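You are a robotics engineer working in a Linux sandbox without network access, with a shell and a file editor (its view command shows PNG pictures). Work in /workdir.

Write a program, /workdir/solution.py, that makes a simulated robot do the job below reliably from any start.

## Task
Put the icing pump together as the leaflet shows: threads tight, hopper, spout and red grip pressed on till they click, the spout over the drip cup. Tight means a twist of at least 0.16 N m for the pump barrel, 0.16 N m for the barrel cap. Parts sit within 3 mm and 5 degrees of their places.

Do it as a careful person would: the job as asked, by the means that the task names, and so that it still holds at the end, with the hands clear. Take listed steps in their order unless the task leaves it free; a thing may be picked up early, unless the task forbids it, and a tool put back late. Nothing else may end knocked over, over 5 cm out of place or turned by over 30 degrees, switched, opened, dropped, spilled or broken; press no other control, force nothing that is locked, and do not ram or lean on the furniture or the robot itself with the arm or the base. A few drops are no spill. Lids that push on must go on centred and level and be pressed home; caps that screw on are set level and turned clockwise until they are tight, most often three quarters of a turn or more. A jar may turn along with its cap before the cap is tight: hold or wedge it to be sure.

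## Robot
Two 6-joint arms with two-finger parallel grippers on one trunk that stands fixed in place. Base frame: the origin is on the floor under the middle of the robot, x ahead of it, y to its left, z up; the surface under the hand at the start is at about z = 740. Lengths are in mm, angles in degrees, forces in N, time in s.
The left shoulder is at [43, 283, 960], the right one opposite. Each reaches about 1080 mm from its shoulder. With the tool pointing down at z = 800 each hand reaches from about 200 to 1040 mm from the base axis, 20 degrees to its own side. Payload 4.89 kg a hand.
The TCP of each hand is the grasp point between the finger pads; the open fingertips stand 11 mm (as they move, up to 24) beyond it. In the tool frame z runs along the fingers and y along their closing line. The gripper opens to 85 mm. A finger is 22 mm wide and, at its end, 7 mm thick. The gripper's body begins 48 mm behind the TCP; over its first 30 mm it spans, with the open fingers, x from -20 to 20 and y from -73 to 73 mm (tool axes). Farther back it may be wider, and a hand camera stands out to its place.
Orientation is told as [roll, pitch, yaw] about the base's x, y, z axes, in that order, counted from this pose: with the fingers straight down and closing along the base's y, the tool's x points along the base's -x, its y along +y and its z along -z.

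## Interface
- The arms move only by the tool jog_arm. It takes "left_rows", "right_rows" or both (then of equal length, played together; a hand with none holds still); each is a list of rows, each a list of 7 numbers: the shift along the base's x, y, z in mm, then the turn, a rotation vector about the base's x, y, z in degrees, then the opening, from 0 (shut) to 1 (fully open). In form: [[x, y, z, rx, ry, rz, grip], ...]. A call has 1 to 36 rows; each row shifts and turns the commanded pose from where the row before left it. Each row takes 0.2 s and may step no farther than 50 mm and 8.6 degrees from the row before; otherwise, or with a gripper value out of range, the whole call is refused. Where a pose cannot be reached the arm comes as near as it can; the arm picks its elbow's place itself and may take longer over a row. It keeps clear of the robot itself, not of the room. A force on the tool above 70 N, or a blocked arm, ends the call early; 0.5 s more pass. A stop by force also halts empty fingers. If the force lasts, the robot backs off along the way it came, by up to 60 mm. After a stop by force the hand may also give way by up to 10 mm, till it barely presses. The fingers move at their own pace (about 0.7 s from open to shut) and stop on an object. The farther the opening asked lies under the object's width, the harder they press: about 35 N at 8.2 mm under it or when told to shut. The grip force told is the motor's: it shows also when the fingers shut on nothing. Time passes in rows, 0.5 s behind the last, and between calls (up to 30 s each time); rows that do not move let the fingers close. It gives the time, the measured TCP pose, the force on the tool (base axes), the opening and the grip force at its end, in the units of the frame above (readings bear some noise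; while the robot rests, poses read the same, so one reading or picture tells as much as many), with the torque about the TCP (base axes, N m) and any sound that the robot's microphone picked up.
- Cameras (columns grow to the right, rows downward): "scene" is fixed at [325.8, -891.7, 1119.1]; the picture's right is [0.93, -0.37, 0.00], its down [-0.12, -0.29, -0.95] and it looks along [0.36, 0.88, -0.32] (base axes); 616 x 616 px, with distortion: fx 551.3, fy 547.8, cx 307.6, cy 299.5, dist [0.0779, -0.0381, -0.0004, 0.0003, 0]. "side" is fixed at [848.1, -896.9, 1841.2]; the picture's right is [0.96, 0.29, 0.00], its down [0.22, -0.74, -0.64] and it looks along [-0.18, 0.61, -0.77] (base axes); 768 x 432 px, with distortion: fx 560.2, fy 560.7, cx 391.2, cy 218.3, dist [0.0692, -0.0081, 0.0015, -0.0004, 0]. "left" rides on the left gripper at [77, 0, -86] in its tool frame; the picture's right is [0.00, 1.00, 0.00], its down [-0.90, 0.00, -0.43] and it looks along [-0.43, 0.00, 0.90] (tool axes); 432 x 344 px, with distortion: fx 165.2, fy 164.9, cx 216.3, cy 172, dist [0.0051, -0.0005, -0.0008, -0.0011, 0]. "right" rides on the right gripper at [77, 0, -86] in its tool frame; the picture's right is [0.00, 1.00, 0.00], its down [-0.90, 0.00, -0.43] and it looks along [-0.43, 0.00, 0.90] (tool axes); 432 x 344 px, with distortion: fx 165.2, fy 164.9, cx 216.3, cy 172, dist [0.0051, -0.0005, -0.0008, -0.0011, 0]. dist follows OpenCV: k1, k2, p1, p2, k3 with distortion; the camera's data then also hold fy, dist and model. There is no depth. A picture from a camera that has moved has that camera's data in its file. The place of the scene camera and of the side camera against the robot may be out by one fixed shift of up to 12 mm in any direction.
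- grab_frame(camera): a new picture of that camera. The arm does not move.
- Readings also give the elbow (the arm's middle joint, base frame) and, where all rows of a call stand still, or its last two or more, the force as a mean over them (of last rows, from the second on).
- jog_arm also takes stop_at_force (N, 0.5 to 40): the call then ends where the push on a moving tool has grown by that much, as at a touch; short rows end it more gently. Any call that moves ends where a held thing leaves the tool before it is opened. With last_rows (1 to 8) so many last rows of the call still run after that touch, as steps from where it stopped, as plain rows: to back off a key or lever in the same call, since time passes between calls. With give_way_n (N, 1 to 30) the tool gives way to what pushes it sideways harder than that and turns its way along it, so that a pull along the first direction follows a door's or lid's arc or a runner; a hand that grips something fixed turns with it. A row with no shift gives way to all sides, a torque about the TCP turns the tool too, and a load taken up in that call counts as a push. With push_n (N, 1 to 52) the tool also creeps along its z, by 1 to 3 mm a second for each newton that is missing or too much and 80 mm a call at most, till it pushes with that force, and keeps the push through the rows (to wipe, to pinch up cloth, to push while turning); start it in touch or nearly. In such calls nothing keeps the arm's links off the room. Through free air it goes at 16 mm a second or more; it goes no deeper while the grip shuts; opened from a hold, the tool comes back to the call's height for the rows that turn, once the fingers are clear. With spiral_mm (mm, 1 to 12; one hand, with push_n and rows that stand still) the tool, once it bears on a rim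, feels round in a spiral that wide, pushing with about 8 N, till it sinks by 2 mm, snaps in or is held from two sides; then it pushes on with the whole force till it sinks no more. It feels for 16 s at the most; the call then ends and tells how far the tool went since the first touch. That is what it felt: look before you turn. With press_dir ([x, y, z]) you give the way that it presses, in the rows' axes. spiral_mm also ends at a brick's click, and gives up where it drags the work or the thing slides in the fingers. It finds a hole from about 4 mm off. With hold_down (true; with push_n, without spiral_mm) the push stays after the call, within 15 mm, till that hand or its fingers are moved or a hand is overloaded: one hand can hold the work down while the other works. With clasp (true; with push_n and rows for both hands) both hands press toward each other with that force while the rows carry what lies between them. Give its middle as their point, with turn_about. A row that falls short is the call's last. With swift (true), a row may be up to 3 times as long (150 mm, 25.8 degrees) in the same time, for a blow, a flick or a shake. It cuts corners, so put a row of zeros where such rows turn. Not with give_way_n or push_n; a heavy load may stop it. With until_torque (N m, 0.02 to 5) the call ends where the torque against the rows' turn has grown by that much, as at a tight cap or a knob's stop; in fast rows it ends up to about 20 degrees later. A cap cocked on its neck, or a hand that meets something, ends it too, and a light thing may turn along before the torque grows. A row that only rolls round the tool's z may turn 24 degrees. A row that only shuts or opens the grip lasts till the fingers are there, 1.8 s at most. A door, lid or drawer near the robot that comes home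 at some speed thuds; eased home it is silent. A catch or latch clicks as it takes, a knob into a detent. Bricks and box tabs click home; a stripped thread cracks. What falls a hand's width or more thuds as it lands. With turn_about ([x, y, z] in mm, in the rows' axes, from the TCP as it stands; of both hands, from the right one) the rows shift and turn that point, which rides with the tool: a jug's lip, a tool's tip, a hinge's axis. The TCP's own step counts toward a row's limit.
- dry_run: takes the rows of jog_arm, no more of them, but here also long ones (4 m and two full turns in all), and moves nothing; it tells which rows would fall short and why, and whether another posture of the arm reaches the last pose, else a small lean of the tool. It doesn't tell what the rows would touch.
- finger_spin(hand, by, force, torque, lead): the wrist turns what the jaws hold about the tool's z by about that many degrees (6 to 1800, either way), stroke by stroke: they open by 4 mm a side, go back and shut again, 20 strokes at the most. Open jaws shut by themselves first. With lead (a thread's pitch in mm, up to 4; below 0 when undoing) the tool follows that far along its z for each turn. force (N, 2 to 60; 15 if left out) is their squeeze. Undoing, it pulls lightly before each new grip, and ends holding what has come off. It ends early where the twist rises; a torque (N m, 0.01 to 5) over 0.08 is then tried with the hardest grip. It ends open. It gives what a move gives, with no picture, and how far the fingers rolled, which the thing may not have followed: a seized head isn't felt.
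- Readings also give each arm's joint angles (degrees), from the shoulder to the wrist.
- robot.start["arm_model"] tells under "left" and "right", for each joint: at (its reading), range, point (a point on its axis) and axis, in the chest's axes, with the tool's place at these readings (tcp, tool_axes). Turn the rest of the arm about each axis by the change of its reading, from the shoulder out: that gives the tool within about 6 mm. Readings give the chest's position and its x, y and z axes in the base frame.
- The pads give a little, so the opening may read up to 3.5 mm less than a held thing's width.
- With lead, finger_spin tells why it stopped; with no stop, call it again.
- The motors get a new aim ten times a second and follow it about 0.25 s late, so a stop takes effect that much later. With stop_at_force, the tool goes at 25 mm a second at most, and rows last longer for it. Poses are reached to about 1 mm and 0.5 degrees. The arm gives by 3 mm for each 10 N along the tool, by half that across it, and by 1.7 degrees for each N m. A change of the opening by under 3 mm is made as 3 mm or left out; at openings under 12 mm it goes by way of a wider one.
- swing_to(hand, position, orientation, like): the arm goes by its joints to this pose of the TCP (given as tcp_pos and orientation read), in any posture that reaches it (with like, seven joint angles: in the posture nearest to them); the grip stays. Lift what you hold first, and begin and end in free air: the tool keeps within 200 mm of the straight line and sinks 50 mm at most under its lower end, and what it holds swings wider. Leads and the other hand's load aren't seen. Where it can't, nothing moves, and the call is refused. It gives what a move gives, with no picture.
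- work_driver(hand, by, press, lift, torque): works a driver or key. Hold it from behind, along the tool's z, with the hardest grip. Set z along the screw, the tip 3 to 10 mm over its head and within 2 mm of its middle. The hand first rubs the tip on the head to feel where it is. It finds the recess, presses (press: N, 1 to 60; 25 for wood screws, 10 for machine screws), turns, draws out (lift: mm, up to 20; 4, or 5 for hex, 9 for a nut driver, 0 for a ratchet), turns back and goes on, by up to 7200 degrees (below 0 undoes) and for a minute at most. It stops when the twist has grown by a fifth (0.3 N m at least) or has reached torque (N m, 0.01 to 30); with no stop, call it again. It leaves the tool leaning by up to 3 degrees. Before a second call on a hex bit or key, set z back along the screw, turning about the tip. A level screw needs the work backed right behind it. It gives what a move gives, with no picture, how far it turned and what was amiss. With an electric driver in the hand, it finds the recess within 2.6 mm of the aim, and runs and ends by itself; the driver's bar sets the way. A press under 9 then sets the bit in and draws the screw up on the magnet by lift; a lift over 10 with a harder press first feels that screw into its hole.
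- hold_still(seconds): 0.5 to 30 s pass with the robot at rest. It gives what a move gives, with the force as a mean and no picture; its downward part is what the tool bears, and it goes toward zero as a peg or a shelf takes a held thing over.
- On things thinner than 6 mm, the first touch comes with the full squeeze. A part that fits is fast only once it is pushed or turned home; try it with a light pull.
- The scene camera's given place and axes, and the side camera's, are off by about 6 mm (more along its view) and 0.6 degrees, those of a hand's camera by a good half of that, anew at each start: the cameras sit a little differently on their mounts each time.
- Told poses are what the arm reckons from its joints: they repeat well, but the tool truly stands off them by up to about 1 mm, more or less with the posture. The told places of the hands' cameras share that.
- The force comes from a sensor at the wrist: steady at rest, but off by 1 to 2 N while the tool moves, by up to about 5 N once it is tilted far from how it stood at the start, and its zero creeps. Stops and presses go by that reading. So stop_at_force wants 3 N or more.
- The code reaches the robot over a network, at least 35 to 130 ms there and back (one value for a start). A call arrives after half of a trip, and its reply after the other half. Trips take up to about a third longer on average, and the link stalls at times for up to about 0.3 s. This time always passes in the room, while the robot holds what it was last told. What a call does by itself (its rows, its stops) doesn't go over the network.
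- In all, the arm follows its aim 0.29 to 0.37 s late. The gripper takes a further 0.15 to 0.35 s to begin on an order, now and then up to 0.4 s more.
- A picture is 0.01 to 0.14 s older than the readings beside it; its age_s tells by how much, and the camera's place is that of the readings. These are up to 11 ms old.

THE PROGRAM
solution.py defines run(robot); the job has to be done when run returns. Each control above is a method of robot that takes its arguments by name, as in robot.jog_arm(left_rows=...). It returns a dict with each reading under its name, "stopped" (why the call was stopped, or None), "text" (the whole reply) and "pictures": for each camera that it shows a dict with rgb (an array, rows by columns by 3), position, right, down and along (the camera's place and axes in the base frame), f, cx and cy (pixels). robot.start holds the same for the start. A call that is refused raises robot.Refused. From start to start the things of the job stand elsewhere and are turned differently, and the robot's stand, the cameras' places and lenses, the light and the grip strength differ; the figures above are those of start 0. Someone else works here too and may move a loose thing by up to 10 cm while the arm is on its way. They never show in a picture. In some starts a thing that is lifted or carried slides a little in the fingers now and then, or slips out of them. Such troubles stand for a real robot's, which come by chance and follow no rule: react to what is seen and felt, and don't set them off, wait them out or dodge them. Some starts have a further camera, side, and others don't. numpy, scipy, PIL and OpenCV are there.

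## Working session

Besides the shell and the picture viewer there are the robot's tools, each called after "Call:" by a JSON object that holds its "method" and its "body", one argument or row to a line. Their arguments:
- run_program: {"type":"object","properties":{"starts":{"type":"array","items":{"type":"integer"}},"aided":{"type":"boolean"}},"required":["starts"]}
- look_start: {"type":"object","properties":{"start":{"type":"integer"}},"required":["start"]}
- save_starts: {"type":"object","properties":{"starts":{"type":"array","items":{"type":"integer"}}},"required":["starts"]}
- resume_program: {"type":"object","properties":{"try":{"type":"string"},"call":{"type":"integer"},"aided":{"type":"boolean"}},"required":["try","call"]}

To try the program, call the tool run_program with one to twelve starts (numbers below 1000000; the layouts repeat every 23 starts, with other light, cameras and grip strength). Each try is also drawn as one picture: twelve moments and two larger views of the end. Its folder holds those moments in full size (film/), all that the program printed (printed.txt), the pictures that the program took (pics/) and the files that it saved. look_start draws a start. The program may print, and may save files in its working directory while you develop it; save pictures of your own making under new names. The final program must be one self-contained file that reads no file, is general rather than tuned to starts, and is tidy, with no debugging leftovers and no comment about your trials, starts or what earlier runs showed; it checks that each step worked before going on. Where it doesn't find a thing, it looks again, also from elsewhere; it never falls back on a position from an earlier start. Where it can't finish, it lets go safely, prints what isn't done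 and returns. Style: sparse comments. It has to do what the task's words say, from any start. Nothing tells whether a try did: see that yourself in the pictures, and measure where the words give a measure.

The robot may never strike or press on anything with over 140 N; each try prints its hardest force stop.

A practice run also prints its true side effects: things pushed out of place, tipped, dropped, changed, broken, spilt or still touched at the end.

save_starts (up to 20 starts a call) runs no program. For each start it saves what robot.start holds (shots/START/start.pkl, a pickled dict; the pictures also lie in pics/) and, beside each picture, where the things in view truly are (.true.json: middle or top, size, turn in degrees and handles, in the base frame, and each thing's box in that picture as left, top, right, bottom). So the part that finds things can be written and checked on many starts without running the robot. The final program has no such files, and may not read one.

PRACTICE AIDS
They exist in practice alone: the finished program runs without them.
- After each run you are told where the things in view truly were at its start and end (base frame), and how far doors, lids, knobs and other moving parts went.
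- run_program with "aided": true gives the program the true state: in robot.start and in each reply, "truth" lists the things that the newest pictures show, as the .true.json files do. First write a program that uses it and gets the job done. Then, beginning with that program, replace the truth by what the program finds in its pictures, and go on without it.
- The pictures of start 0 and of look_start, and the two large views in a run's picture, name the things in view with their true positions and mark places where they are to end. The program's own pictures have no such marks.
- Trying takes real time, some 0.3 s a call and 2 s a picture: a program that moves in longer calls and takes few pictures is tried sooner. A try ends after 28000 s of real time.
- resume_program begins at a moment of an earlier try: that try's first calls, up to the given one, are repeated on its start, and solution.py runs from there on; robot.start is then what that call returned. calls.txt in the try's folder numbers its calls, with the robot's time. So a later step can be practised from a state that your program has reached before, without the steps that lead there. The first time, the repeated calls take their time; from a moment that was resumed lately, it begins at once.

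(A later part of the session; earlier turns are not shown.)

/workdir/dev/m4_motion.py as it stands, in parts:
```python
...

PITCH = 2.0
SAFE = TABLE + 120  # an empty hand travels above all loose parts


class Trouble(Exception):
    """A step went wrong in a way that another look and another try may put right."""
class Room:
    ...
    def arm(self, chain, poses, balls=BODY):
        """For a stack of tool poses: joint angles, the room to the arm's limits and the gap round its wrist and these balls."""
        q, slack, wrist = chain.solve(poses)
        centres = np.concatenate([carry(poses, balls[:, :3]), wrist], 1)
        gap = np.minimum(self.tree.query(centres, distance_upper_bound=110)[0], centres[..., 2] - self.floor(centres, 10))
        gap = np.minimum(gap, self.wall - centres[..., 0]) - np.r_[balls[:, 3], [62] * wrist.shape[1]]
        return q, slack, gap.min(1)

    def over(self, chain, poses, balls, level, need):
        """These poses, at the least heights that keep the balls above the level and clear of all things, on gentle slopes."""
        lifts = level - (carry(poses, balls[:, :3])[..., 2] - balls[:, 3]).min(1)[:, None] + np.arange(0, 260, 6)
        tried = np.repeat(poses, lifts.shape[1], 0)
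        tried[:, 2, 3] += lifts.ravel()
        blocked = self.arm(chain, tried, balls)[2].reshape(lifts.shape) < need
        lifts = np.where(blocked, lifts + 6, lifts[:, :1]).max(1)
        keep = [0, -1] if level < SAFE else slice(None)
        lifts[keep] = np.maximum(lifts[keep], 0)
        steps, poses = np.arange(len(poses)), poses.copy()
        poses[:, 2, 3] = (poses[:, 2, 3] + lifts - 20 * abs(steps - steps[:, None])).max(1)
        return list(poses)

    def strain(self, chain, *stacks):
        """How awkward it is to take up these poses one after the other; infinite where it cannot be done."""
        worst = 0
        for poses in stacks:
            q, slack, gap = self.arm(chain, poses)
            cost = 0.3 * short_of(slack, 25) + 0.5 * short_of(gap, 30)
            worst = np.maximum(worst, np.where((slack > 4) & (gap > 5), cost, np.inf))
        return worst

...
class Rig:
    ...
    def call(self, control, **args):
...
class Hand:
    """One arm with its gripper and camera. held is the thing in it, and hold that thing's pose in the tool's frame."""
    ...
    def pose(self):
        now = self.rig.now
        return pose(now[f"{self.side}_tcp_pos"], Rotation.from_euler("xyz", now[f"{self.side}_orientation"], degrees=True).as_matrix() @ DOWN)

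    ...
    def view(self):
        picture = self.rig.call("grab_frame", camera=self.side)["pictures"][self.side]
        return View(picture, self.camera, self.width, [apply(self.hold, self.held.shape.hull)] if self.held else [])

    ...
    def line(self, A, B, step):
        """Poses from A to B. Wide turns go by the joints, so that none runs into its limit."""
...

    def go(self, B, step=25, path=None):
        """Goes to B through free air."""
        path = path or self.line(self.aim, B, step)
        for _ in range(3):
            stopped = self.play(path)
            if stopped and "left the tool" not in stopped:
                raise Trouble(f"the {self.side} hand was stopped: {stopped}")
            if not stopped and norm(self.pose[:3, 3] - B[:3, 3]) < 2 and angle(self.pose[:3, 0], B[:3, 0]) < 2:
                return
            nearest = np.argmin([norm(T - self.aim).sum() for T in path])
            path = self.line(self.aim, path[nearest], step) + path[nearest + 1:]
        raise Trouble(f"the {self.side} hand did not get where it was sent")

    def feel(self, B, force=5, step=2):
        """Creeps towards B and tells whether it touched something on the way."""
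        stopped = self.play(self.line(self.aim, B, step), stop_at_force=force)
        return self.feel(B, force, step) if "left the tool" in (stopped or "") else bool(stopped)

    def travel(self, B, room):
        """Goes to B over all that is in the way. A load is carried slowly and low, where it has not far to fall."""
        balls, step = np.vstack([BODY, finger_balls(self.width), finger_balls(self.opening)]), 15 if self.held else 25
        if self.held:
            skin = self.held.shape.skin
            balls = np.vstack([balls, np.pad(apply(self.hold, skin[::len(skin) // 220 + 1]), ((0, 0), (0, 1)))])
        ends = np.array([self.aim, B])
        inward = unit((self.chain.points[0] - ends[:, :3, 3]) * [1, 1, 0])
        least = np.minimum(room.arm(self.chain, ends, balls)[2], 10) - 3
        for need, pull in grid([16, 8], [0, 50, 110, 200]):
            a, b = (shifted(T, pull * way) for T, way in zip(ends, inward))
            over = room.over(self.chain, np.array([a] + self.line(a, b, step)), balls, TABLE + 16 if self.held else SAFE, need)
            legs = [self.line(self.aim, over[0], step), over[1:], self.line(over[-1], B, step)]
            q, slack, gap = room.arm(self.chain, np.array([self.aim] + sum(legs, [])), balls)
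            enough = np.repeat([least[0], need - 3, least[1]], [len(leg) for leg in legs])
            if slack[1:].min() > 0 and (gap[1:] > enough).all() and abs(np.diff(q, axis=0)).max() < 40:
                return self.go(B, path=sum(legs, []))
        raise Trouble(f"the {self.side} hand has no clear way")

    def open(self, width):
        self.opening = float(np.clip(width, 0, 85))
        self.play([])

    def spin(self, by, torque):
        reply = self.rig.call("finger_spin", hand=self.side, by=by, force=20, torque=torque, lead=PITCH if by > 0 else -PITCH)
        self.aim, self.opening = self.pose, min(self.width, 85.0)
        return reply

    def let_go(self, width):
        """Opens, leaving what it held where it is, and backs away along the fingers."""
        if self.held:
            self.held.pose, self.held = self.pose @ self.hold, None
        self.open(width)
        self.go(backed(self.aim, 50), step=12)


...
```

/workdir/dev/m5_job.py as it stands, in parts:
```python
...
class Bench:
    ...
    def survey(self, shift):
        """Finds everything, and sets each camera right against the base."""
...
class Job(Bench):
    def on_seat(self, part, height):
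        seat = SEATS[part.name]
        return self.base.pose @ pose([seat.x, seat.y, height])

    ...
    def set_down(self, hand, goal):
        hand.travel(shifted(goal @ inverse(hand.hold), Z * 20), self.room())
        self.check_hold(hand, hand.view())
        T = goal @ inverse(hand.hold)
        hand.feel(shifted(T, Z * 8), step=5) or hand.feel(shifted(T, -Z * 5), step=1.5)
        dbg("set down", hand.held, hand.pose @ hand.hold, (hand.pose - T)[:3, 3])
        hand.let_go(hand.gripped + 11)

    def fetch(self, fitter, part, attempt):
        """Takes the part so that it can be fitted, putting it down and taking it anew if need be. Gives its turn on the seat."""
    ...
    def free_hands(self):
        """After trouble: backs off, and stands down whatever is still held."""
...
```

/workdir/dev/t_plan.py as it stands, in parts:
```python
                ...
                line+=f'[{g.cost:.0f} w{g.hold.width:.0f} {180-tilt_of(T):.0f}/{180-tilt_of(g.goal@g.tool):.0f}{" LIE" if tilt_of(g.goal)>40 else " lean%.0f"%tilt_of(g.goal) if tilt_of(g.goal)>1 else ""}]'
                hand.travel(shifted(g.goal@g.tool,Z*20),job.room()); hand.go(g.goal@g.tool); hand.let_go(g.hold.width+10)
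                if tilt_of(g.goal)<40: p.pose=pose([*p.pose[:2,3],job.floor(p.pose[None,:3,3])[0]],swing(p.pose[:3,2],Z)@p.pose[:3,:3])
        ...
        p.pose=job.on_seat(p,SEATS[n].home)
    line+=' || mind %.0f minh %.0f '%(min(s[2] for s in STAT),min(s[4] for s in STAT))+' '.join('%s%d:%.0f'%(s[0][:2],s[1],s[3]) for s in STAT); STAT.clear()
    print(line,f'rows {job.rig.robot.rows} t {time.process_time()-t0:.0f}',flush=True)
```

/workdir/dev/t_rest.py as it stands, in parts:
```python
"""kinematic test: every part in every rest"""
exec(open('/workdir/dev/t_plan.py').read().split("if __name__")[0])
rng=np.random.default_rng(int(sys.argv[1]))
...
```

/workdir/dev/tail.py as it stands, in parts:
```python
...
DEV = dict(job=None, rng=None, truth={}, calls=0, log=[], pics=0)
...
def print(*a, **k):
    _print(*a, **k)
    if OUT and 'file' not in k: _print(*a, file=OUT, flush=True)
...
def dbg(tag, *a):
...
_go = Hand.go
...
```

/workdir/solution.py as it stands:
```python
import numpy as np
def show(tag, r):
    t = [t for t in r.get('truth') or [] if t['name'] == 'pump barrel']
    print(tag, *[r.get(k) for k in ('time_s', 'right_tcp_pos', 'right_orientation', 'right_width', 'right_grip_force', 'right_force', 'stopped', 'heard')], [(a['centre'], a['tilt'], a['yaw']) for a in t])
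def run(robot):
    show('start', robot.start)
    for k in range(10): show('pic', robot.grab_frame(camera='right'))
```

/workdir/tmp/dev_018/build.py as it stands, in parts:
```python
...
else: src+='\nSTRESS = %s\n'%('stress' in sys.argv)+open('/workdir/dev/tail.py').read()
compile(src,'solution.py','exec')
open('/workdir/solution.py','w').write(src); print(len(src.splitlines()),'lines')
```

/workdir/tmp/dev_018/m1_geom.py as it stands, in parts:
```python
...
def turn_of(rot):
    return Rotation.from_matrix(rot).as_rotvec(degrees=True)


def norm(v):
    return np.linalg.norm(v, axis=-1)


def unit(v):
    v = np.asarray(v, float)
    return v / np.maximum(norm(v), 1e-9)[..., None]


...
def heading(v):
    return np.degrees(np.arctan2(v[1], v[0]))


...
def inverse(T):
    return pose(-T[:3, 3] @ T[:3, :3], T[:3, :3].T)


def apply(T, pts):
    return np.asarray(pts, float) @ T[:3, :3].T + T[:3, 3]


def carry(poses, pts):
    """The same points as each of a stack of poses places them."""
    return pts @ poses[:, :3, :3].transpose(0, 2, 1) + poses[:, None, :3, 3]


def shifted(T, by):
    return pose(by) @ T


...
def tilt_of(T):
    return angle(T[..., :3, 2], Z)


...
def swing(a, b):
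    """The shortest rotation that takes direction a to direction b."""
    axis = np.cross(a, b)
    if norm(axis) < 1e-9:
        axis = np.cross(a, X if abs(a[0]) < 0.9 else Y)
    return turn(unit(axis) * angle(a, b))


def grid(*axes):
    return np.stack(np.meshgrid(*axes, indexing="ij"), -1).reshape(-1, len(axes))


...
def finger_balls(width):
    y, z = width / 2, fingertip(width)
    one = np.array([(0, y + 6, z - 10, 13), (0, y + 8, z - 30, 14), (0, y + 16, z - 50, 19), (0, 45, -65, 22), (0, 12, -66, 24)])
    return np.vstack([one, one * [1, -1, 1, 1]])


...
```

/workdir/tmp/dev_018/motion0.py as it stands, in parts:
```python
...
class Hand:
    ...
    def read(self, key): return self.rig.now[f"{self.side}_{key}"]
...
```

```bash
cd /workdir && python - <<'E'
def sub(f,a,b,n=1):
    s=open(f).read(); assert s.count(a)==n,(f,a,s.count(a)); open(f,'w').write(s.replace(a,b))
m4,m5='/workdir/dev/m4_motion.py','/workdir/dev/m5_job.py'
s=open(m4).read(); a=s.index('    def travel(self, B, room):'); b=s.index('    def open(self, width):')
s=s[:a]+'''    def route(self, A, B, room):
        """A path over all that is in the way, if there is one. A load goes slowly and low, where it has not far to fall."""
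        balls = np.vstack([BODY, finger_balls(self.width), finger_balls(self.opening)])
        if self.held:
            skin = self.held.shape.skin
            balls = np.vstack([balls, np.pad(apply(self.hold, skin[::len(skin) // 220 + 1]), ((0, 0), (0, 1)))])
        ends, step = np.array([A, B]), 15 if self.held else 25
        inward = unit((self.chain.points[0] - ends[:, :3, 3]) * [1, 1, 0])
        least = np.minimum(room.arm(self.chain, ends, balls)[2], 8) - 3
        for need, pull in grid([16, 10], [0, 50, 110, 200]):
            a, b = (shifted(T, pull * way) for T, way in zip(ends, inward))
            over = room.over(self.chain, np.array([a] + self.line(a, b, step)), balls, need, low=bool(self.held))
            legs = [self.line(A, over[0], step), over[1:], self.line(over[-1], B, step)]
            q, slack, gap = room.arm(self.chain, np.array(sum(legs, [A])), balls)
            enough = np.repeat([least[0], 6, least[1]], [len(leg) for leg in legs])
            if slack[1:].min() > 0 and (gap[1:] > enough).all() and abs(np.diff(q, axis=0)).max() < 40:
                return sum(legs, [])

    def travel(self, B, room, via=None):
        legs = [None] if via is None else [self.route(self.aim, via, room), self.route(via, B, room)]
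        path = sum(legs, []) if all(legs) else self.route(self.aim, B, room)
        dbg("via", all(legs)) if via is not None else 0
        if not path:
            raise Trouble(f"the {self.side} hand has no clear way")
        self.go(B, path=path)

'''+s[b:]
a=s.index('    def over(self, chain'); b=s.index('    def strain(self')
s=s[:a]+'''    def over(self, chain, poses, balls, need, low):
        """These poses, raised on gentle slopes till the balls pass everything by need; if low, also sunk as far as they can be."""
        lowest = (carry(poses, balls[:, :3])[..., 2] - balls[:, 3]).min(1)
        lifts = (TABLE + 16 if low else SAFE) - lowest[:, None] + np.arange(0, 260, 5.5)
        tried = np.repeat(poses, lifts.shape[1], 0)
        tried[:, 2, 3] += lifts.ravel()
        blocked = self.arm(chain, tried, balls)[2].reshape(lifts.shape) < need - 0.1
        lifts = np.where(blocked, lifts + 5.5, lifts[:, :1]).max(1) - (need - LOW[0]) * low
        kept = [0, -1] if low else slice(None)
        lifts[kept] = np.maximum(lifts[kept], 0)
        steps, poses = np.arange(len(poses)), poses.copy()
        poses[:, 2, 3] = (poses[:, 2, 3] + lifts - 20 * abs(steps - steps[:, None])).max(1)
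        return list(poses)

'''+s[b:]
s=s.replace("PITCH = 2.0\n","PITCH = 2.0\nLOW = [10]\n")
open(m4,'w').write(s)
sub(m5,'''        hand.travel(shifted(goal @ inverse(hand.hold), Z * 20), self.room())
''','''        """Carries the held part over its goal, turns it up only there, and puts it down."""
        shape, room = hand.held.shape, self.room()
        via = goal @ pose(shape.centre, swing((hand.pose @ hand.hold)[2, :3], goal[2, :3])) @ pose(-shape.centre)
        via = shifted(via, Z * (10 - self.floor.gap(apply(via, shape.hull)))) @ inverse(hand.hold)
        hand.travel(shifted(goal @ inverse(hand.hold), Z * 12), room, via if LOW[0] < 16 else None)
''')
sub(m5,"hand.feel(shifted(T, Z * 8), step=5) or hand.feel(shifted(T, -Z * 5), step=1.5)","hand.feel(shifted(T, -Z * 5), step=1.5)")
open('/workdir/dev/tail_barrel.py','w').write('''
def go(self, B, step=25, path=None):
    rng = DEV['rng']
    if self.held and path and DEV.get('arm'):
        DEV['arm'] = False; k = int(rng.integers(1, max(2, min(len(path) - 2, 34)))); n = len(path); path = path[:k + 3]
        rows = [[*(b[:3, 3] - a[:3, 3]), *turn_of(b[:3, :3] @ a[:3, :3].T), self.opening / 85 if i < k else min(1, (self.gripped + 8) / 85)] for i, (a, b) in enumerate(zip([self.aim] + path, path))]
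        self.opening = min(85, self.gripped + 8); self.rig.call('jog_arm', **{self.side + '_rows': np.array(rows).tolist()}); self.aim = self.pose
        P = path[min(k + 1, len(path) - 1)] @ self.hold; DEV['drop'] = (k, n, apply(P, self.held.shape.centre), tilt_of(P), DEV['job'].floor.gap(apply(P, self.held.shape.hull)))
        self.held.pose, name, self.held = self.pose @ self.hold, self.held.name, None
        raise Trouble(f"the {name} was dropped for the test")
    return _go(self, B, step, path)
Hand.go = go
def run(robot):
    DEV['rng'] = rng = np.random.default_rng(int(abs(sum(robot.start['left_tcp_pos'])) * 10))
    job = DEV['job'] = Job(robot); job.survey((0, 0)); part = job.parts['barrel']; hand = job.hands[0]; job.base_seen_by = hand; v = int(rng.integers(2))
    for trial in range(9):
        LOW[0] = (10, 16)[(trial + v) % 2]; DEV['arm'] = True; DEV['drop'] = None
        try:
            job.fetch(hand, part, 0); hand.travel(job.on_seat(part, 82) @ spin(heading((inverse(job.base.pose) @ hand.pose @ hand.hold)[:3, 0])) @ inverse(hand.hold), job.room())
        except Trouble as e:
            job.free_hands()
            if not DEV['drop']: print(e); continue
        job.rig.call('hold_still', seconds=5); job.rig.call('grab_frame', camera='scene'); hand.view(); t = DEV['truth']['pump barrel']; k, n, c, tilt, h = DEV['drop']
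        print('RESULT low %d k %d/%d tilt %.0f h %.0f at %s -> %.0f mm t%d z%d' % (LOW[0], k, n, tilt, h, c.round(), norm(c[:2] - t['centre'][:2]), t['tilt'], t['centre'][2]))
        if t['centre'][2] < 700: break
        part.pose = shifted(part.pose, t['centre'] - part.middle)
''')
s=open('/workdir/dev/build.py').read()
s=s.replace("compile(src","if 'barrel' in sys.argv: src+=open('/workdir/dev/tail_barrel.py').read()\ncompile(src"); open('/workdir/dev/build.py','w').write(s)
sub('/workdir/dev/t_plan.py',"hand.travel(shifted(g.goal@g.tool,Z*20),job.room()); hand.go(g.goal@g.tool); hand.let_go(g.hold.width+10)","job.set_down(hand,g.goal)")
sub('/workdir/dev/t_plan.py',"STAT=[]\n","STAT=[]\nHand.view=lambda s:None\nJob.check_hold=lambda *a:None\nHand.feel=lambda s,B,*a,**k:s.go(shifted(B,Z*5))\nVIA=[]\ndef dbg(t,*a):\n    if t=='via': VIA.append(int(a[0]))\n")
sub('/workdir/dev/t_plan.py',"STAT.clear()\n","STAT.clear(); line+=f' via {VIA}'; VIA.clear()\n")
E
export OMP_NUM_THREADS=1 OPENBLAS_NUM_THREADS=1; (python dev/t_plan.py 0 24 25 26 27 > tmp/pa.txt 2>&1 &) ; python dev/t_plan.py 33 34 36 43 44 > tmp/pb.txt 2>&1; sleep 5; cat tmp/pa.txt tmp/pb.txt | cut -c1-520
```

```text
0: barrR[-4 w40 42/50]R pistR capR collR[4] gripR inleL outlL ringL cupL spouR[1 w36 36/55]R hoppL lidL || mind 9 minh 7 ba47:10 ba19:18 pi23:42 ca36:40 co30:47 gr38:35 in37:65 ou22:37 ri22:46 cu19:15 sp51:12 sp24:24 ho25:24 li33:51 via [1, 1] rows 1911 t 34
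24: barrR[5 w40 36/60]R pistR capR collR[7 w24 14/55 lean20]R gripR inleL outlL ringL cupL spouR[10 w36 32/60]R hoppL lidL || mind 8 minh 9 ba38:12 ba34:18 pi21:41 ca19:62 co18:12 co30:38 gr28:58 in13:28 ou30:65 ri38:34 cu25:82 sp53:15 sp21:24 ho23:24 li25:66 via [1, 1, 1] rows 2009 t 32
  fix barrel
25: barrR[-0 w40 32/60]R pistR capR collR gripR inleL[15 w24 2/2 LIE]L[13 w24 28/55 lean20]L outlL[0] ringL cupL spouR[10 w36 57/55]R[0] hoppL lidL || mind 10 minh 9 ba45:14 ba33:16 pi21:43 ca30:44 co26:49 gr40:37 in27:11 in33:15 in16:24 ou25:31 ri22:30 cu22:41 sp29:11 sp28:26 ho32:28 li23:74 via [1, 1, 1, 1] rows 2070 t 45
26: barrR[-3 w40 19/60]R pistR capR collR gripR inleL outlL ringL cupL spouR[16 w36 44/60]R hoppL lidL || mind 6 minh 10 ba33:11 ba17:20 pi27:38 ca21:64 co26:48 gr37:36 in41:53 ou16:35 ri34:55 cu16:17 sp36:15 sp23:47 ho29:23 li34:75 via [1, 1] rows 1839 t 29
27: barrR[6 w40 2/3 LIE]R[-5 w40 47/45]R pistR capR[-3 w50 7/15]R collR gripR inleL outlL ringL cupL spouR[-3 w36 48/40]R hoppL lidL || mind 9 minh 7 ba33:24 ba42:10 ba29:15 pi22:42 ca18:12 ca28:53 co25:52 gr41:35 in39:26 ou28:23 ri29:66 cu20:16 sp45:11 sp29:67 ho39:33 li32:85 via [1, 1, 1, 1] rows 2194 t 40
  fix spout
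33: barrR[5 w40 30/55 lean10]R pistR capR collR gripR inleL outlL ringL cupL spouR[6 w36 30/60]R hoppL lidL || mind 9 minh 10 ba39:33 ba18:18 pi29:38 ca30:47 co25:51 gr37:40 in30:40 ou32:20 ri26:35 cu26:15 sp37:15 sp34:38 ho38:20 li30:55 via [1, 1] rows 1961 t 34
34: barrR[12 w40 1/8 LIE]R[3 w40 47/45]R pistR capR collR[2 w24 20/20]R gripR inleL outlL[0] ringL cupL spouR[5 w36 33/55]R hoppL lidL || mind 10 minh 7 ba24:20 ba45:10 ba25:17 pi22:42 ca24:54 co7:12 co31:45 gr27:48 in19:23 ou26:34 ri25:82 cu21:46 sp44:11 sp26:35 ho27:61 li28:62 via [1, 1, 1, 1] rows 2087 t 46
36: barrR[26 w40 23/60 lean10]R pistR capR collR gripR inleL outlL[0] ringL cupL spouR[-2 w36 36/55]R hoppL lidL || mind 8 minh 7 ba28:11 ba17:19 pi22:40 ca35:37 co23:60 gr33:35 in24:26 ou23:76 ri18:35 cu36:68 sp30:11 sp17:29 ho22:23 li21:80 via [1, 1] rows 1834 t 30
43: barrR[-2 w40 42/50]R pistR capR collR[0] gripR[18 w22 30/60 LIE]R[-2 w36 50/40]R inleL outlL ringL cupL spouR[6 w36 1/10 LIE]R[-5 w36 45/45]R hoppL lidL || mind 10 minh 7 ba37:10 ba32:15 pi24:40 ca23:64 co25:54 gr43:11 gr35:11 gr30:40 in14:28 ou22:23 ri24:39 cu30:38 sp24:12 sp35:11 sp24:29 ho29:23 li25:65 via [1, 1, 1, 1, 1] rows 2164 t 48
44: barrR[11 w40 26/60 lean10]R pistR capR collR[9 w24 24/55 lean10]R gripR[-6 w36 20/20]R inleL[3] outlL[2] ringL cupL[-9 w49 0/0]R spouR[8 w36 39/55]R hoppL lidL || mind 9 minh 9 ba50:15 ba25:18 pi21:43 ca29:45 co28:10 co33:40 gr19:12 gr25:47 in29:59 ou20:24 ri16:83 cu26:11 cu30:81 sp35:11 sp28:24 ho34:37 li24:71 via [1, 1, 1, 1, 1] rows 2140 t 46
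```

```bash
cd /workdir && ls dev && wc -l dev/m*.py && cat dev/build.py && grep -n "LOW" dev/*.py && free -m && ps aux --sort=-rss | head -5
```

```text
base0.py
build.py
collect.py
data.py
fitdims.py
lib.py
m1_geom.py
m2_vision.py
m3_things.py
m4_motion.py
m5_job.py
mont.py
motion0.py
par.sh
rect.py
t_base.py
t_cal.py
t_collar.py
t_dbg.py
t_dims.py
t_drops.py
t_fing.py
t_fix.py
t_grip.py
t_hold.py
t_lid.py
t_map.py
t_mem.py
t_parts.py
t_plan.py
t_rest.py
t_show.py
t_show2.py
t_spout.py
t_track.py
tail.py
tail_barrel.py
  207 dev/m1_geom.py
  382 dev/m2_vision.py
  179 dev/m3_things.py
  321 dev/m4_motion.py
  519 dev/m5_job.py
   18 dev/mont.py
   52 dev/motion0.py
 1678 total
import sys,re
src=''.join(open(f'/workdir/dev/{m}.py').read() for m in ('m1_geom','m2_vision','m3_things','m4_motion','m5_job'))
if 'final' in sys.argv: src=''.join(l for l in src.splitlines(True) if not l.lstrip().startswith('dbg('))
else: src+='\nSTRESS = %s\n'%('stress' in sys.argv)+open('/workdir/dev/tail.py').read()
if 'barrel' in sys.argv: src+=open('/workdir/dev/tail_barrel.py').read()
compile(src,'solution.py','exec')
open('/workdir/solution.py','w').write(src); print(len(src.splitlines()),'lines')
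dev/m4_motion.py:6:LOW = [10]
dev/m4_motion.py:37:        lifts = np.where(blocked, lifts + 5.5, lifts[:, :1]).max(1) - (need - LOW[0]) * low
dev/m5_job.py:315:        hand.travel(shifted(goal @ inverse(hand.hold), Z * 12), room, via if LOW[0] < 16 else None)
dev/tail_barrel.py:17:        LOW[0] = (10, 16)[(trial + v) % 2]; DEV['arm'] = True; DEV['drop'] = None
dev/tail_barrel.py:24:        print('RESULT low %d k %d/%d tilt %.0f h %.0f at %s -> %.0f mm t%d z%d' % (LOW[0], k, n, tilt, h, c.round(), norm(c[:2] - t['centre'][:2]), t['tilt'], t['centre'][2]))
               total        used        free      shared  buff/cache   available
Mem:            3984         363        3350          13         504        3620
Swap:              0           0           0
USER       PID %CPU %MEM    VSZ   RSS TTY      STAT START   TIME COMMAND
root         1  0.4  0.3  65692 13828 ?        S<Ll Dec24   2:22 /process_api --firecracker-init --addr 0.0.0.0:2024 --max-ws-buffer-size 32768 --block-local-connections --log-vsock-port 5002 --control-vsock-port 5001 --listen-vsock-port 2024 --tcp-readiness-only --auth-required
agent     6734  0.0  0.1   7112  4228 ?        R    00:22   0:00 ps aux --sort=-rss
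agent      445  0.0  0.0   6036  3436 ?        Ss   Dec24   0:00 bash /dev/fd/3
```

```bash
cd /workdir && cat dev/m4_motion.py
```

```text
# ---------------------------------------------------------------- moving

PITCH = 2.0
LOW = [10]
SAFE = TABLE + 120  # an empty hand travels above all loose parts


class Trouble(Exception):
    """A step went wrong in a way that another look and another try may put right."""


class Room:
    """What a hand must keep clear of."""

    def __init__(self, things, floor, wall):
        self.floor, self.wall = floor, wall
        self.points = np.vstack([np.zeros((1, 3))] + [apply(t.pose, t.shape.skin) for t in things])
        self.tree = cKDTree(self.points)

    def arm(self, chain, poses, balls=BODY):
        """For a stack of tool poses: joint angles, the room to the arm's limits and the gap round its wrist and these balls."""
        q, slack, wrist = chain.solve(poses)
        centres = np.concatenate([carry(poses, balls[:, :3]), wrist], 1)
        gap = np.minimum(self.tree.query(centres, distance_upper_bound=110)[0], centres[..., 2] - self.floor(centres, 10))
        gap = np.minimum(gap, self.wall - centres[..., 0]) - np.r_[balls[:, 3], [62] * wrist.shape[1]]
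        return q, slack, gap.min(1)

    def over(self, chain, poses, balls, need, low):
        """These poses, raised on gentle slopes till the balls pass everything by need; if low, also sunk as far as they can be."""
        lowest = (carry(poses, balls[:, :3])[..., 2] - balls[:, 3]).min(1)
        lifts = (TABLE + 16 if low else SAFE) - lowest[:, None] + np.arange(0, 260, 5.5)
        tried = np.repeat(poses, lifts.shape[1], 0)
        tried[:, 2, 3] += lifts.ravel()
        blocked = self.arm(chain, tried, balls)[2].reshape(lifts.shape) < need - 0.1
        lifts = np.where(blocked, lifts + 5.5, lifts[:, :1]).max(1) - (need - LOW[0]) * low
        kept = [0, -1] if low else slice(None)
        lifts[kept] = np.maximum(lifts[kept], 0)
        steps, poses = np.arange(len(poses)), poses.copy()
        poses[:, 2, 3] = (poses[:, 2, 3] + lifts - 20 * abs(steps - steps[:, None])).max(1)
        return list(poses)

    def strain(self, chain, *stacks):
        """How awkward it is to take up these poses one after the other; infinite where it cannot be done."""
        worst = 0
        for poses in stacks:
            q, slack, gap = self.arm(chain, poses)
            cost = 0.3 * short_of(slack, 25) + 0.5 * short_of(gap, 30)
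            worst = np.maximum(worst, np.where((slack > 4) & (gap > 5), cost, np.inf))
        return worst

    def fingers(self, poses, width):
        """How near the fingers come to anything at any of these poses."""
        near = self.points[self.tree.query_ball_point(poses[0][:3, 3], 160)]
        return min(finger_distance(apply(inverse(T), near), width) for T in poses)


class Rig:
    """The robot, its newest readings and what it has heard."""

    def __init__(self, robot):
        self.robot, self.now, self.snaps = robot, robot.start, 0

    def call(self, control, **args):
        try:
            reply = getattr(self.robot, control)(**args)
        except self.robot.Refused as refusal:
            raise Trouble(f"{control} was refused: {refusal}") from refusal
        self.now = {**self.now, **reply}
        self.snaps += any(word in str(reply.get("heard")) for word in ("snap", "click"))
        return reply


class Hand:
    """One arm with its gripper and camera. held is the thing in it, and hold that thing's pose in the tool's frame."""

    def __init__(self, rig, side):
        self.rig, self.side, self.sign = rig, side, 1 if side == "left" else -1
        self.chain = Chain(rig.now["arm_model"][side], np.array(rig.now["chest position"]))
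        self.camera, self.aim, self.opening = Camera(), self.pose, 85.0
        self.held = self.hold = self.gripped = None

    @property
    def pose(self):
        now = self.rig.now
        return pose(now[f"{self.side}_tcp_pos"], Rotation.from_euler("xyz", now[f"{self.side}_orientation"], degrees=True).as_matrix() @ DOWN)

    @property
    def width(self):
        return self.rig.now[f"{self.side}_width"]

    def distance(self, points):
        return norm((points - self.chain.points[0])[..., :2])

    def view(self):
        picture = self.rig.call("grab_frame", camera=self.side)["pictures"][self.side]
        return View(picture, self.camera, self.width, [apply(self.hold, self.held.shape.hull)] if self.held else [])

    def play(self, path, still=1, **options):
        """Moves through these poses and tells why it stopped early, if it did."""
        rows, stopped = [], None
        for A, B in zip([self.aim] + path, path):
            rows.append([*(B[:3, 3] - A[:3, 3]), *turn_of(B[:3, :3] @ A[:3, :3].T), self.opening / 85])
        rows = np.array(rows + [[0] * 6 + [self.opening / 85]] * still).tolist()
        while rows and not stopped:
            stopped = self.rig.call("jog_arm", **{f"{self.side}_rows": rows[:36]}, **options)["stopped"]
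            rows = rows[36:]
        end = path[-1] if path else self.aim
        astray = stopped or "push_n" in options or norm(self.pose[:3, 3] - end[:3, 3]) > 1.5
        self.aim = self.pose if astray else blend(end, self.pose, 0.4 * bool(path))
        if self.held and ("left the tool" in (stopped or "") or self.width < self.gripped - 2.5):
            self.held.pose, name, self.held = self.pose @ self.hold, self.held.name, None
            raise Trouble(f"the {name} slipped out")
        return stopped

    def line(self, A, B, step):
        """Poses from A to B. Wide turns go by the joints, so that none runs into its limit."""
        qa, qb = self.chain.solve([A, B])[0]
        n = int(np.ceil(max(norm(B[:3, 3] - A[:3, 3]) / step, 1)))
        while True:
            shares = np.arange(1, n + 1) / n
            path = [blend(A, B, share) for share in shares]
            if abs(qb - qa)[3:].max() > 45:
                for T, rot in zip(path[:-1], self.chain.forward(qa + np.outer(shares, qb - qa))):
                    T[:3, :3] = rot
            widest = max(norm(turn_of(b[:3, :3] @ a[:3, :3].T)) for a, b in zip([A] + path, path))
            if widest <= 8:
                return path
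            n = max(n + 1, int(n * widest / 8))

    def go(self, B, step=25, path=None):
        """Goes to B through free air."""
        path = path or self.line(self.aim, B, step)
        for _ in range(3):
            stopped = self.play(path)
            if stopped and "left the tool" not in stopped:
                raise Trouble(f"the {self.side} hand was stopped: {stopped}")
            if not stopped and norm(self.pose[:3, 3] - B[:3, 3]) < 2 and angle(self.pose[:3, 0], B[:3, 0]) < 2:
                return
            nearest = np.argmin([norm(T - self.aim).sum() for T in path])
            path = self.line(self.aim, path[nearest], step) + path[nearest + 1:]
        raise Trouble(f"the {self.side} hand did not get where it was sent")

    def feel(self, B, force=5, step=2):
        """Creeps towards B and tells whether it touched something on the way."""
        stopped = self.play(self.line(self.aim, B, step), stop_at_force=force)
        return self.feel(B, force, step) if "left the tool" in (stopped or "") else bool(stopped)

    def route(self, A, B, room):
        """A path over all that is in the way, if there is one. A load goes slowly and low, where it has not far to fall."""
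        balls = np.vstack([BODY, finger_balls(self.width), finger_balls(self.opening)])
        if self.held:
            skin = self.held.shape.skin
            balls = np.vstack([balls, np.pad(apply(self.hold, skin[::len(skin) // 220 + 1]), ((0, 0), (0, 1)))])
        ends, step = np.array([A, B]), 15 if self.held else 25
        inward = unit((self.chain.points[0] - ends[:, :3, 3]) * [1, 1, 0])
        least = np.minimum(room.arm(self.chain, ends, balls)[2], 8) - 3
        for need, pull in grid([16, 10], [0, 50, 110, 200]):
            a, b = (shifted(T, pull * way) for T, way in zip(ends, inward))
            over = room.over(self.chain, np.array([a] + self.line(a, b, step)), balls, need, low=bool(self.held))
            legs = [self.line(A, over[0], step), over[1:], self.line(over[-1], B, step)]
            q, slack, gap = room.arm(self.chain, np.array(sum(legs, [A])), balls)
            enough = np.repeat([least[0], 6, least[1]], [len(leg) for leg in legs])
            if slack[1:].min() > 0 and (gap[1:] > enough).all() and abs(np.diff(q, axis=0)).max() < 40:
                return sum(legs, [])

    def travel(self, B, room, via=None):
        legs = [None] if via is None else [self.route(self.aim, via, room), self.route(via, B, room)]
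        path = sum(legs, []) if all(legs) else self.route(self.aim, B, room)
        dbg("via", all(legs)) if via is not None else 0
        if not path:
            raise Trouble(f"the {self.side} hand has no clear way")
        self.go(B, path=path)

    def open(self, width):
        self.opening = float(np.clip(width, 0, 85))
        self.play([])

    def spin(self, by, torque):
        reply = self.rig.call("finger_spin", hand=self.side, by=by, force=20, torque=torque, lead=PITCH if by > 0 else -PITCH)
        self.aim, self.opening = self.pose, min(self.width, 85.0)
        return reply

    def let_go(self, width):
        """Opens, leaving what it held where it is, and backs away along the fingers."""
        if self.held:
            self.held.pose, self.held = self.pose @ self.hold, None
        self.open(width)
        self.go(backed(self.aim, 50), step=12)


def view_pose(target, yaw, distance, lean):
    """The tool's pose from which its camera shows the target well clear of the fingers."""
    rot = turn(Z * yaw) @ turn(-Y * lean) @ DOWN
    return pose(target - rot @ (np.array([-0.14, 0, 0.99]) * distance + MOUNT[:3, 3]), rot)


def view_poses(hand, room, target, count=3, distance=200):
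    """Poses that show the target from sides as far apart as the arm and the room allow."""
    ways = grid(range(0, 360, 20), distance + np.array([0, 40, 80]), [0, 15, 30])
    poses = np.array([view_pose(target, *way) for way in ways])
    q, slack, gap = room.arm(hand.chain, poses, np.vstack([BODY, finger_balls(85)]))
    sides = unit(carry(poses, MOUNT[None, :3, 3])[:, 0] - target)
    hidden = room.tree.query(target + sides[:, None] * np.arange(60, 200, 12)[:, None])[0].min(1) < 14
    cost = (ways[:, 1] - distance) / 8 + abs(ways[:, 2] - 15) / 4 + 0.3 * short_of(slack, 20) + 25 * hidden
    cost[(slack < 4) | (gap < (75 if hand.held else 30))] = np.inf
    taken = []
    for _ in range(count):
        apart = np.min([angle(sides, sides[i]) for i in taken], 0) if taken else abs(q[:, 5]) / 20
        taken.append(np.argmin(cost - np.minimum(apart, 40)))
    now = hand.chain.solve(hand.aim)[0][0, 5]
    taken = sorted({i for i in taken if np.isfinite(cost[i])}, key=lambda i: q[i, 5] * -np.sign(now))
    return poses[taken]


# ---------------------------------------------------------------- choosing a grasp

# tool: the tool's pose in the part's frame; goal: where the part is to go; seats: whether that is its seat
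Grasp = namedtuple("Grasp", "cost tool hold opening goal seats")
TIP_CORNERS = grid([-11, 11], [-1, 1], [0, -8])


def from_above(hold, tips):
    return pose([0, hold.offset, tips + fingertip(hold.width)], DOWN)


@lru_cache(maxsize=None)
def pad_places(hold, pitch):
    """Tool poses that meet the hold at this pitch to the part's axis, and how much of it each has well within the pads."""
    rot, band = turn(Y * pitch) @ DOWN, np.outer(np.arange(hold.low + 0.5, hold.high), Z) + Y * hold.offset
    step = 1.0 if len(band) < 17 else 2.0
    tips = grid(np.arange(-16, 17, step), [hold.offset], np.arange(hold.low - 12, hold.high + 12, step))
    x, _, z = ((band - tips[:, None]) @ rot).transpose(2, 0, 1)
    weight = np.clip(np.minimum(np.minimum(11 - abs(x), -z), 32 + z) / 6, 0, 1)
    cover = weight.sum(1)
    merit = 3 * np.sqrt(np.minimum(cover, 20)) - (abs(x * weight).sum(1) + abs((z + 11) * weight).sum(1)) / (cover + 0.1) / 4
    poses = np.tile(pose(rot=rot), (len(tips), 1, 1))
    poses[:, :3, 3] = tips - rot[:, 2] * fingertip(hold.width)
    return poses[cover > 2.5], merit[cover > 2.5]


def tip_corners(width, opening):
    return np.vstack([TIP_CORNERS * [1, w / 2 + out, 1] + Z * fingertip(w) for w in (width, opening) for out in (0, 7)])


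def candidates(part, floor, rests):
    """Grasps that keep off the floor, where the part lies and at each rest; without rests, the grasps that fit it."""
    found, up = [], part.pose[2, :3]
    for hold in HOLDS[part.name][:None if rests else 1]:
        corners = tip_corners(hold.width, hold.width + 12)
        for pitch in range(-180, 180, 5) if rests else [0]:
            poses, merits = pad_places(hold, pitch)
            if not rests:
                poses = np.array([from_above(hold, SEATS[part.name].tips + higher) for higher in (0, 1, 2, 3.5)])
                merits = 12 - np.arange(len(poses))
            for side in hold.sides or heading(up) + np.arange(0, 360, 15) if len(poses) else ():
                here = part.pose @ spin(side)
                rot = (here @ poses[0])[:3, :3]
                if rot[2, 2] > -0.48 or abs(rot[2, 1]) > 0.45:
                    continue
                gap = floor.gap(carry(here @ poses, corners), 3)
                cost = (angle(rot[:, 2], -Z) / 25) ** 2 + 40 * rot[2, 1] ** 2 - merits + short_of(gap, 4) * bool(rests)
                for rest in rests or [None]:
                    lower, extra = gap, 0
                    if rests:
                        rest = rest @ spin(-side * part.round)
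                        there = rest @ spin(side) @ poses
                        if there[0, 2, 2] > -0.48 or abs(there[0, 2, 1]) > 0.3:
                            continue
                        lower = np.minimum(gap, carry(there, corners)[..., 2].min(1))
                        extra = (angle(there[0, :3, 2], -Z) / 25) ** 2 + short_of(lower, 4) + min(tilt_of(rest), 40) / 3
                    total = np.where(lower > 1.2, cost + extra, np.inf)
                    order = np.argsort(total)[:np.isfinite(total).sum()]
                    order = order[np.unique(poses[order, 2, 3] // (6 if rests else 0.5), return_index=True)[1]]
                    found += [(total[i], spin(side) @ poses[i], hold, rest) for i in order]
    return found


def best_place(hand, room, goals, tool, width, costs=0, lift=50):
    """Of these poses for a part that is held with this tool pose, the one that is easiest to reach, and its cost."""
    poses = goals @ tool
    strain = costs + room.strain(hand.chain, poses, backed(poses, 50), shifted(poses, Z * lift))
    best = np.inf, None
    for i in np.argsort(strain)[:24]:
        if strain[i] < best[0]:
            gap = room.fingers([poses[i], backed(poses[i], 15), backed(poses[i], 35), shifted(poses[i], Z * 20)], width)
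            cost = strain[i] + short_of(gap, 12)
            if gap > 2 and cost < best[0]:
                best = cost, goals[i]
    return best


def plan_grasp(hand, part, room, rests, places, lift=50):
    """The best way to take the part and put it down again. places(rest) gives poses that it may go to, and their costs."""
    found = candidates(part, room.floor, rests)
    if not found:
        return None
    poses = part.pose @ np.array([f[1] for f in found])
    costs = np.array([f[0] for f in found]) + room.strain(hand.chain, poses, backed(poses, 50), shifted(poses, Z * 45))
    own, best, tried = part.shape.skin, None, 0
    for i in np.argsort(costs):
        if not np.isfinite(costs[i]) or tried > 40 or best and costs[i] >= best.cost:
            break
        _, tool, hold, rest = found[i]
        mine, way_in = apply(inverse(tool), own), [poses[i], backed(poses[i], 15), backed(poses[i], 35)]
        if finger_distance(mine, hold.width + 3) < 0.5:
            continue
        gaps = []
        for opening in (hold.width + 16, hold.width + 9):
            to_own = min(finger_distance(mine + Z * back, opening) for back in (0, 12, 24))
            gaps.append((min(room.fingers(way_in, opening), to_own + 5 if to_own > 1.5 else 0), opening))
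        gap, opening = max(gaps)
        cost = costs[i] + short_of(gap, 12)
        if gap > 2.5 and not (best and cost >= best.cost):
            tried += 1
            goals, extra = places(rest)
            more, goal = best_place(hand, room, goals, tool, hold.width + 10, extra, lift)
            if goal is not None and not (best and cost + more >= best.cost):
                best = Grasp(cost + more, tool, hold, opening, goal, not rests)
    return best
```

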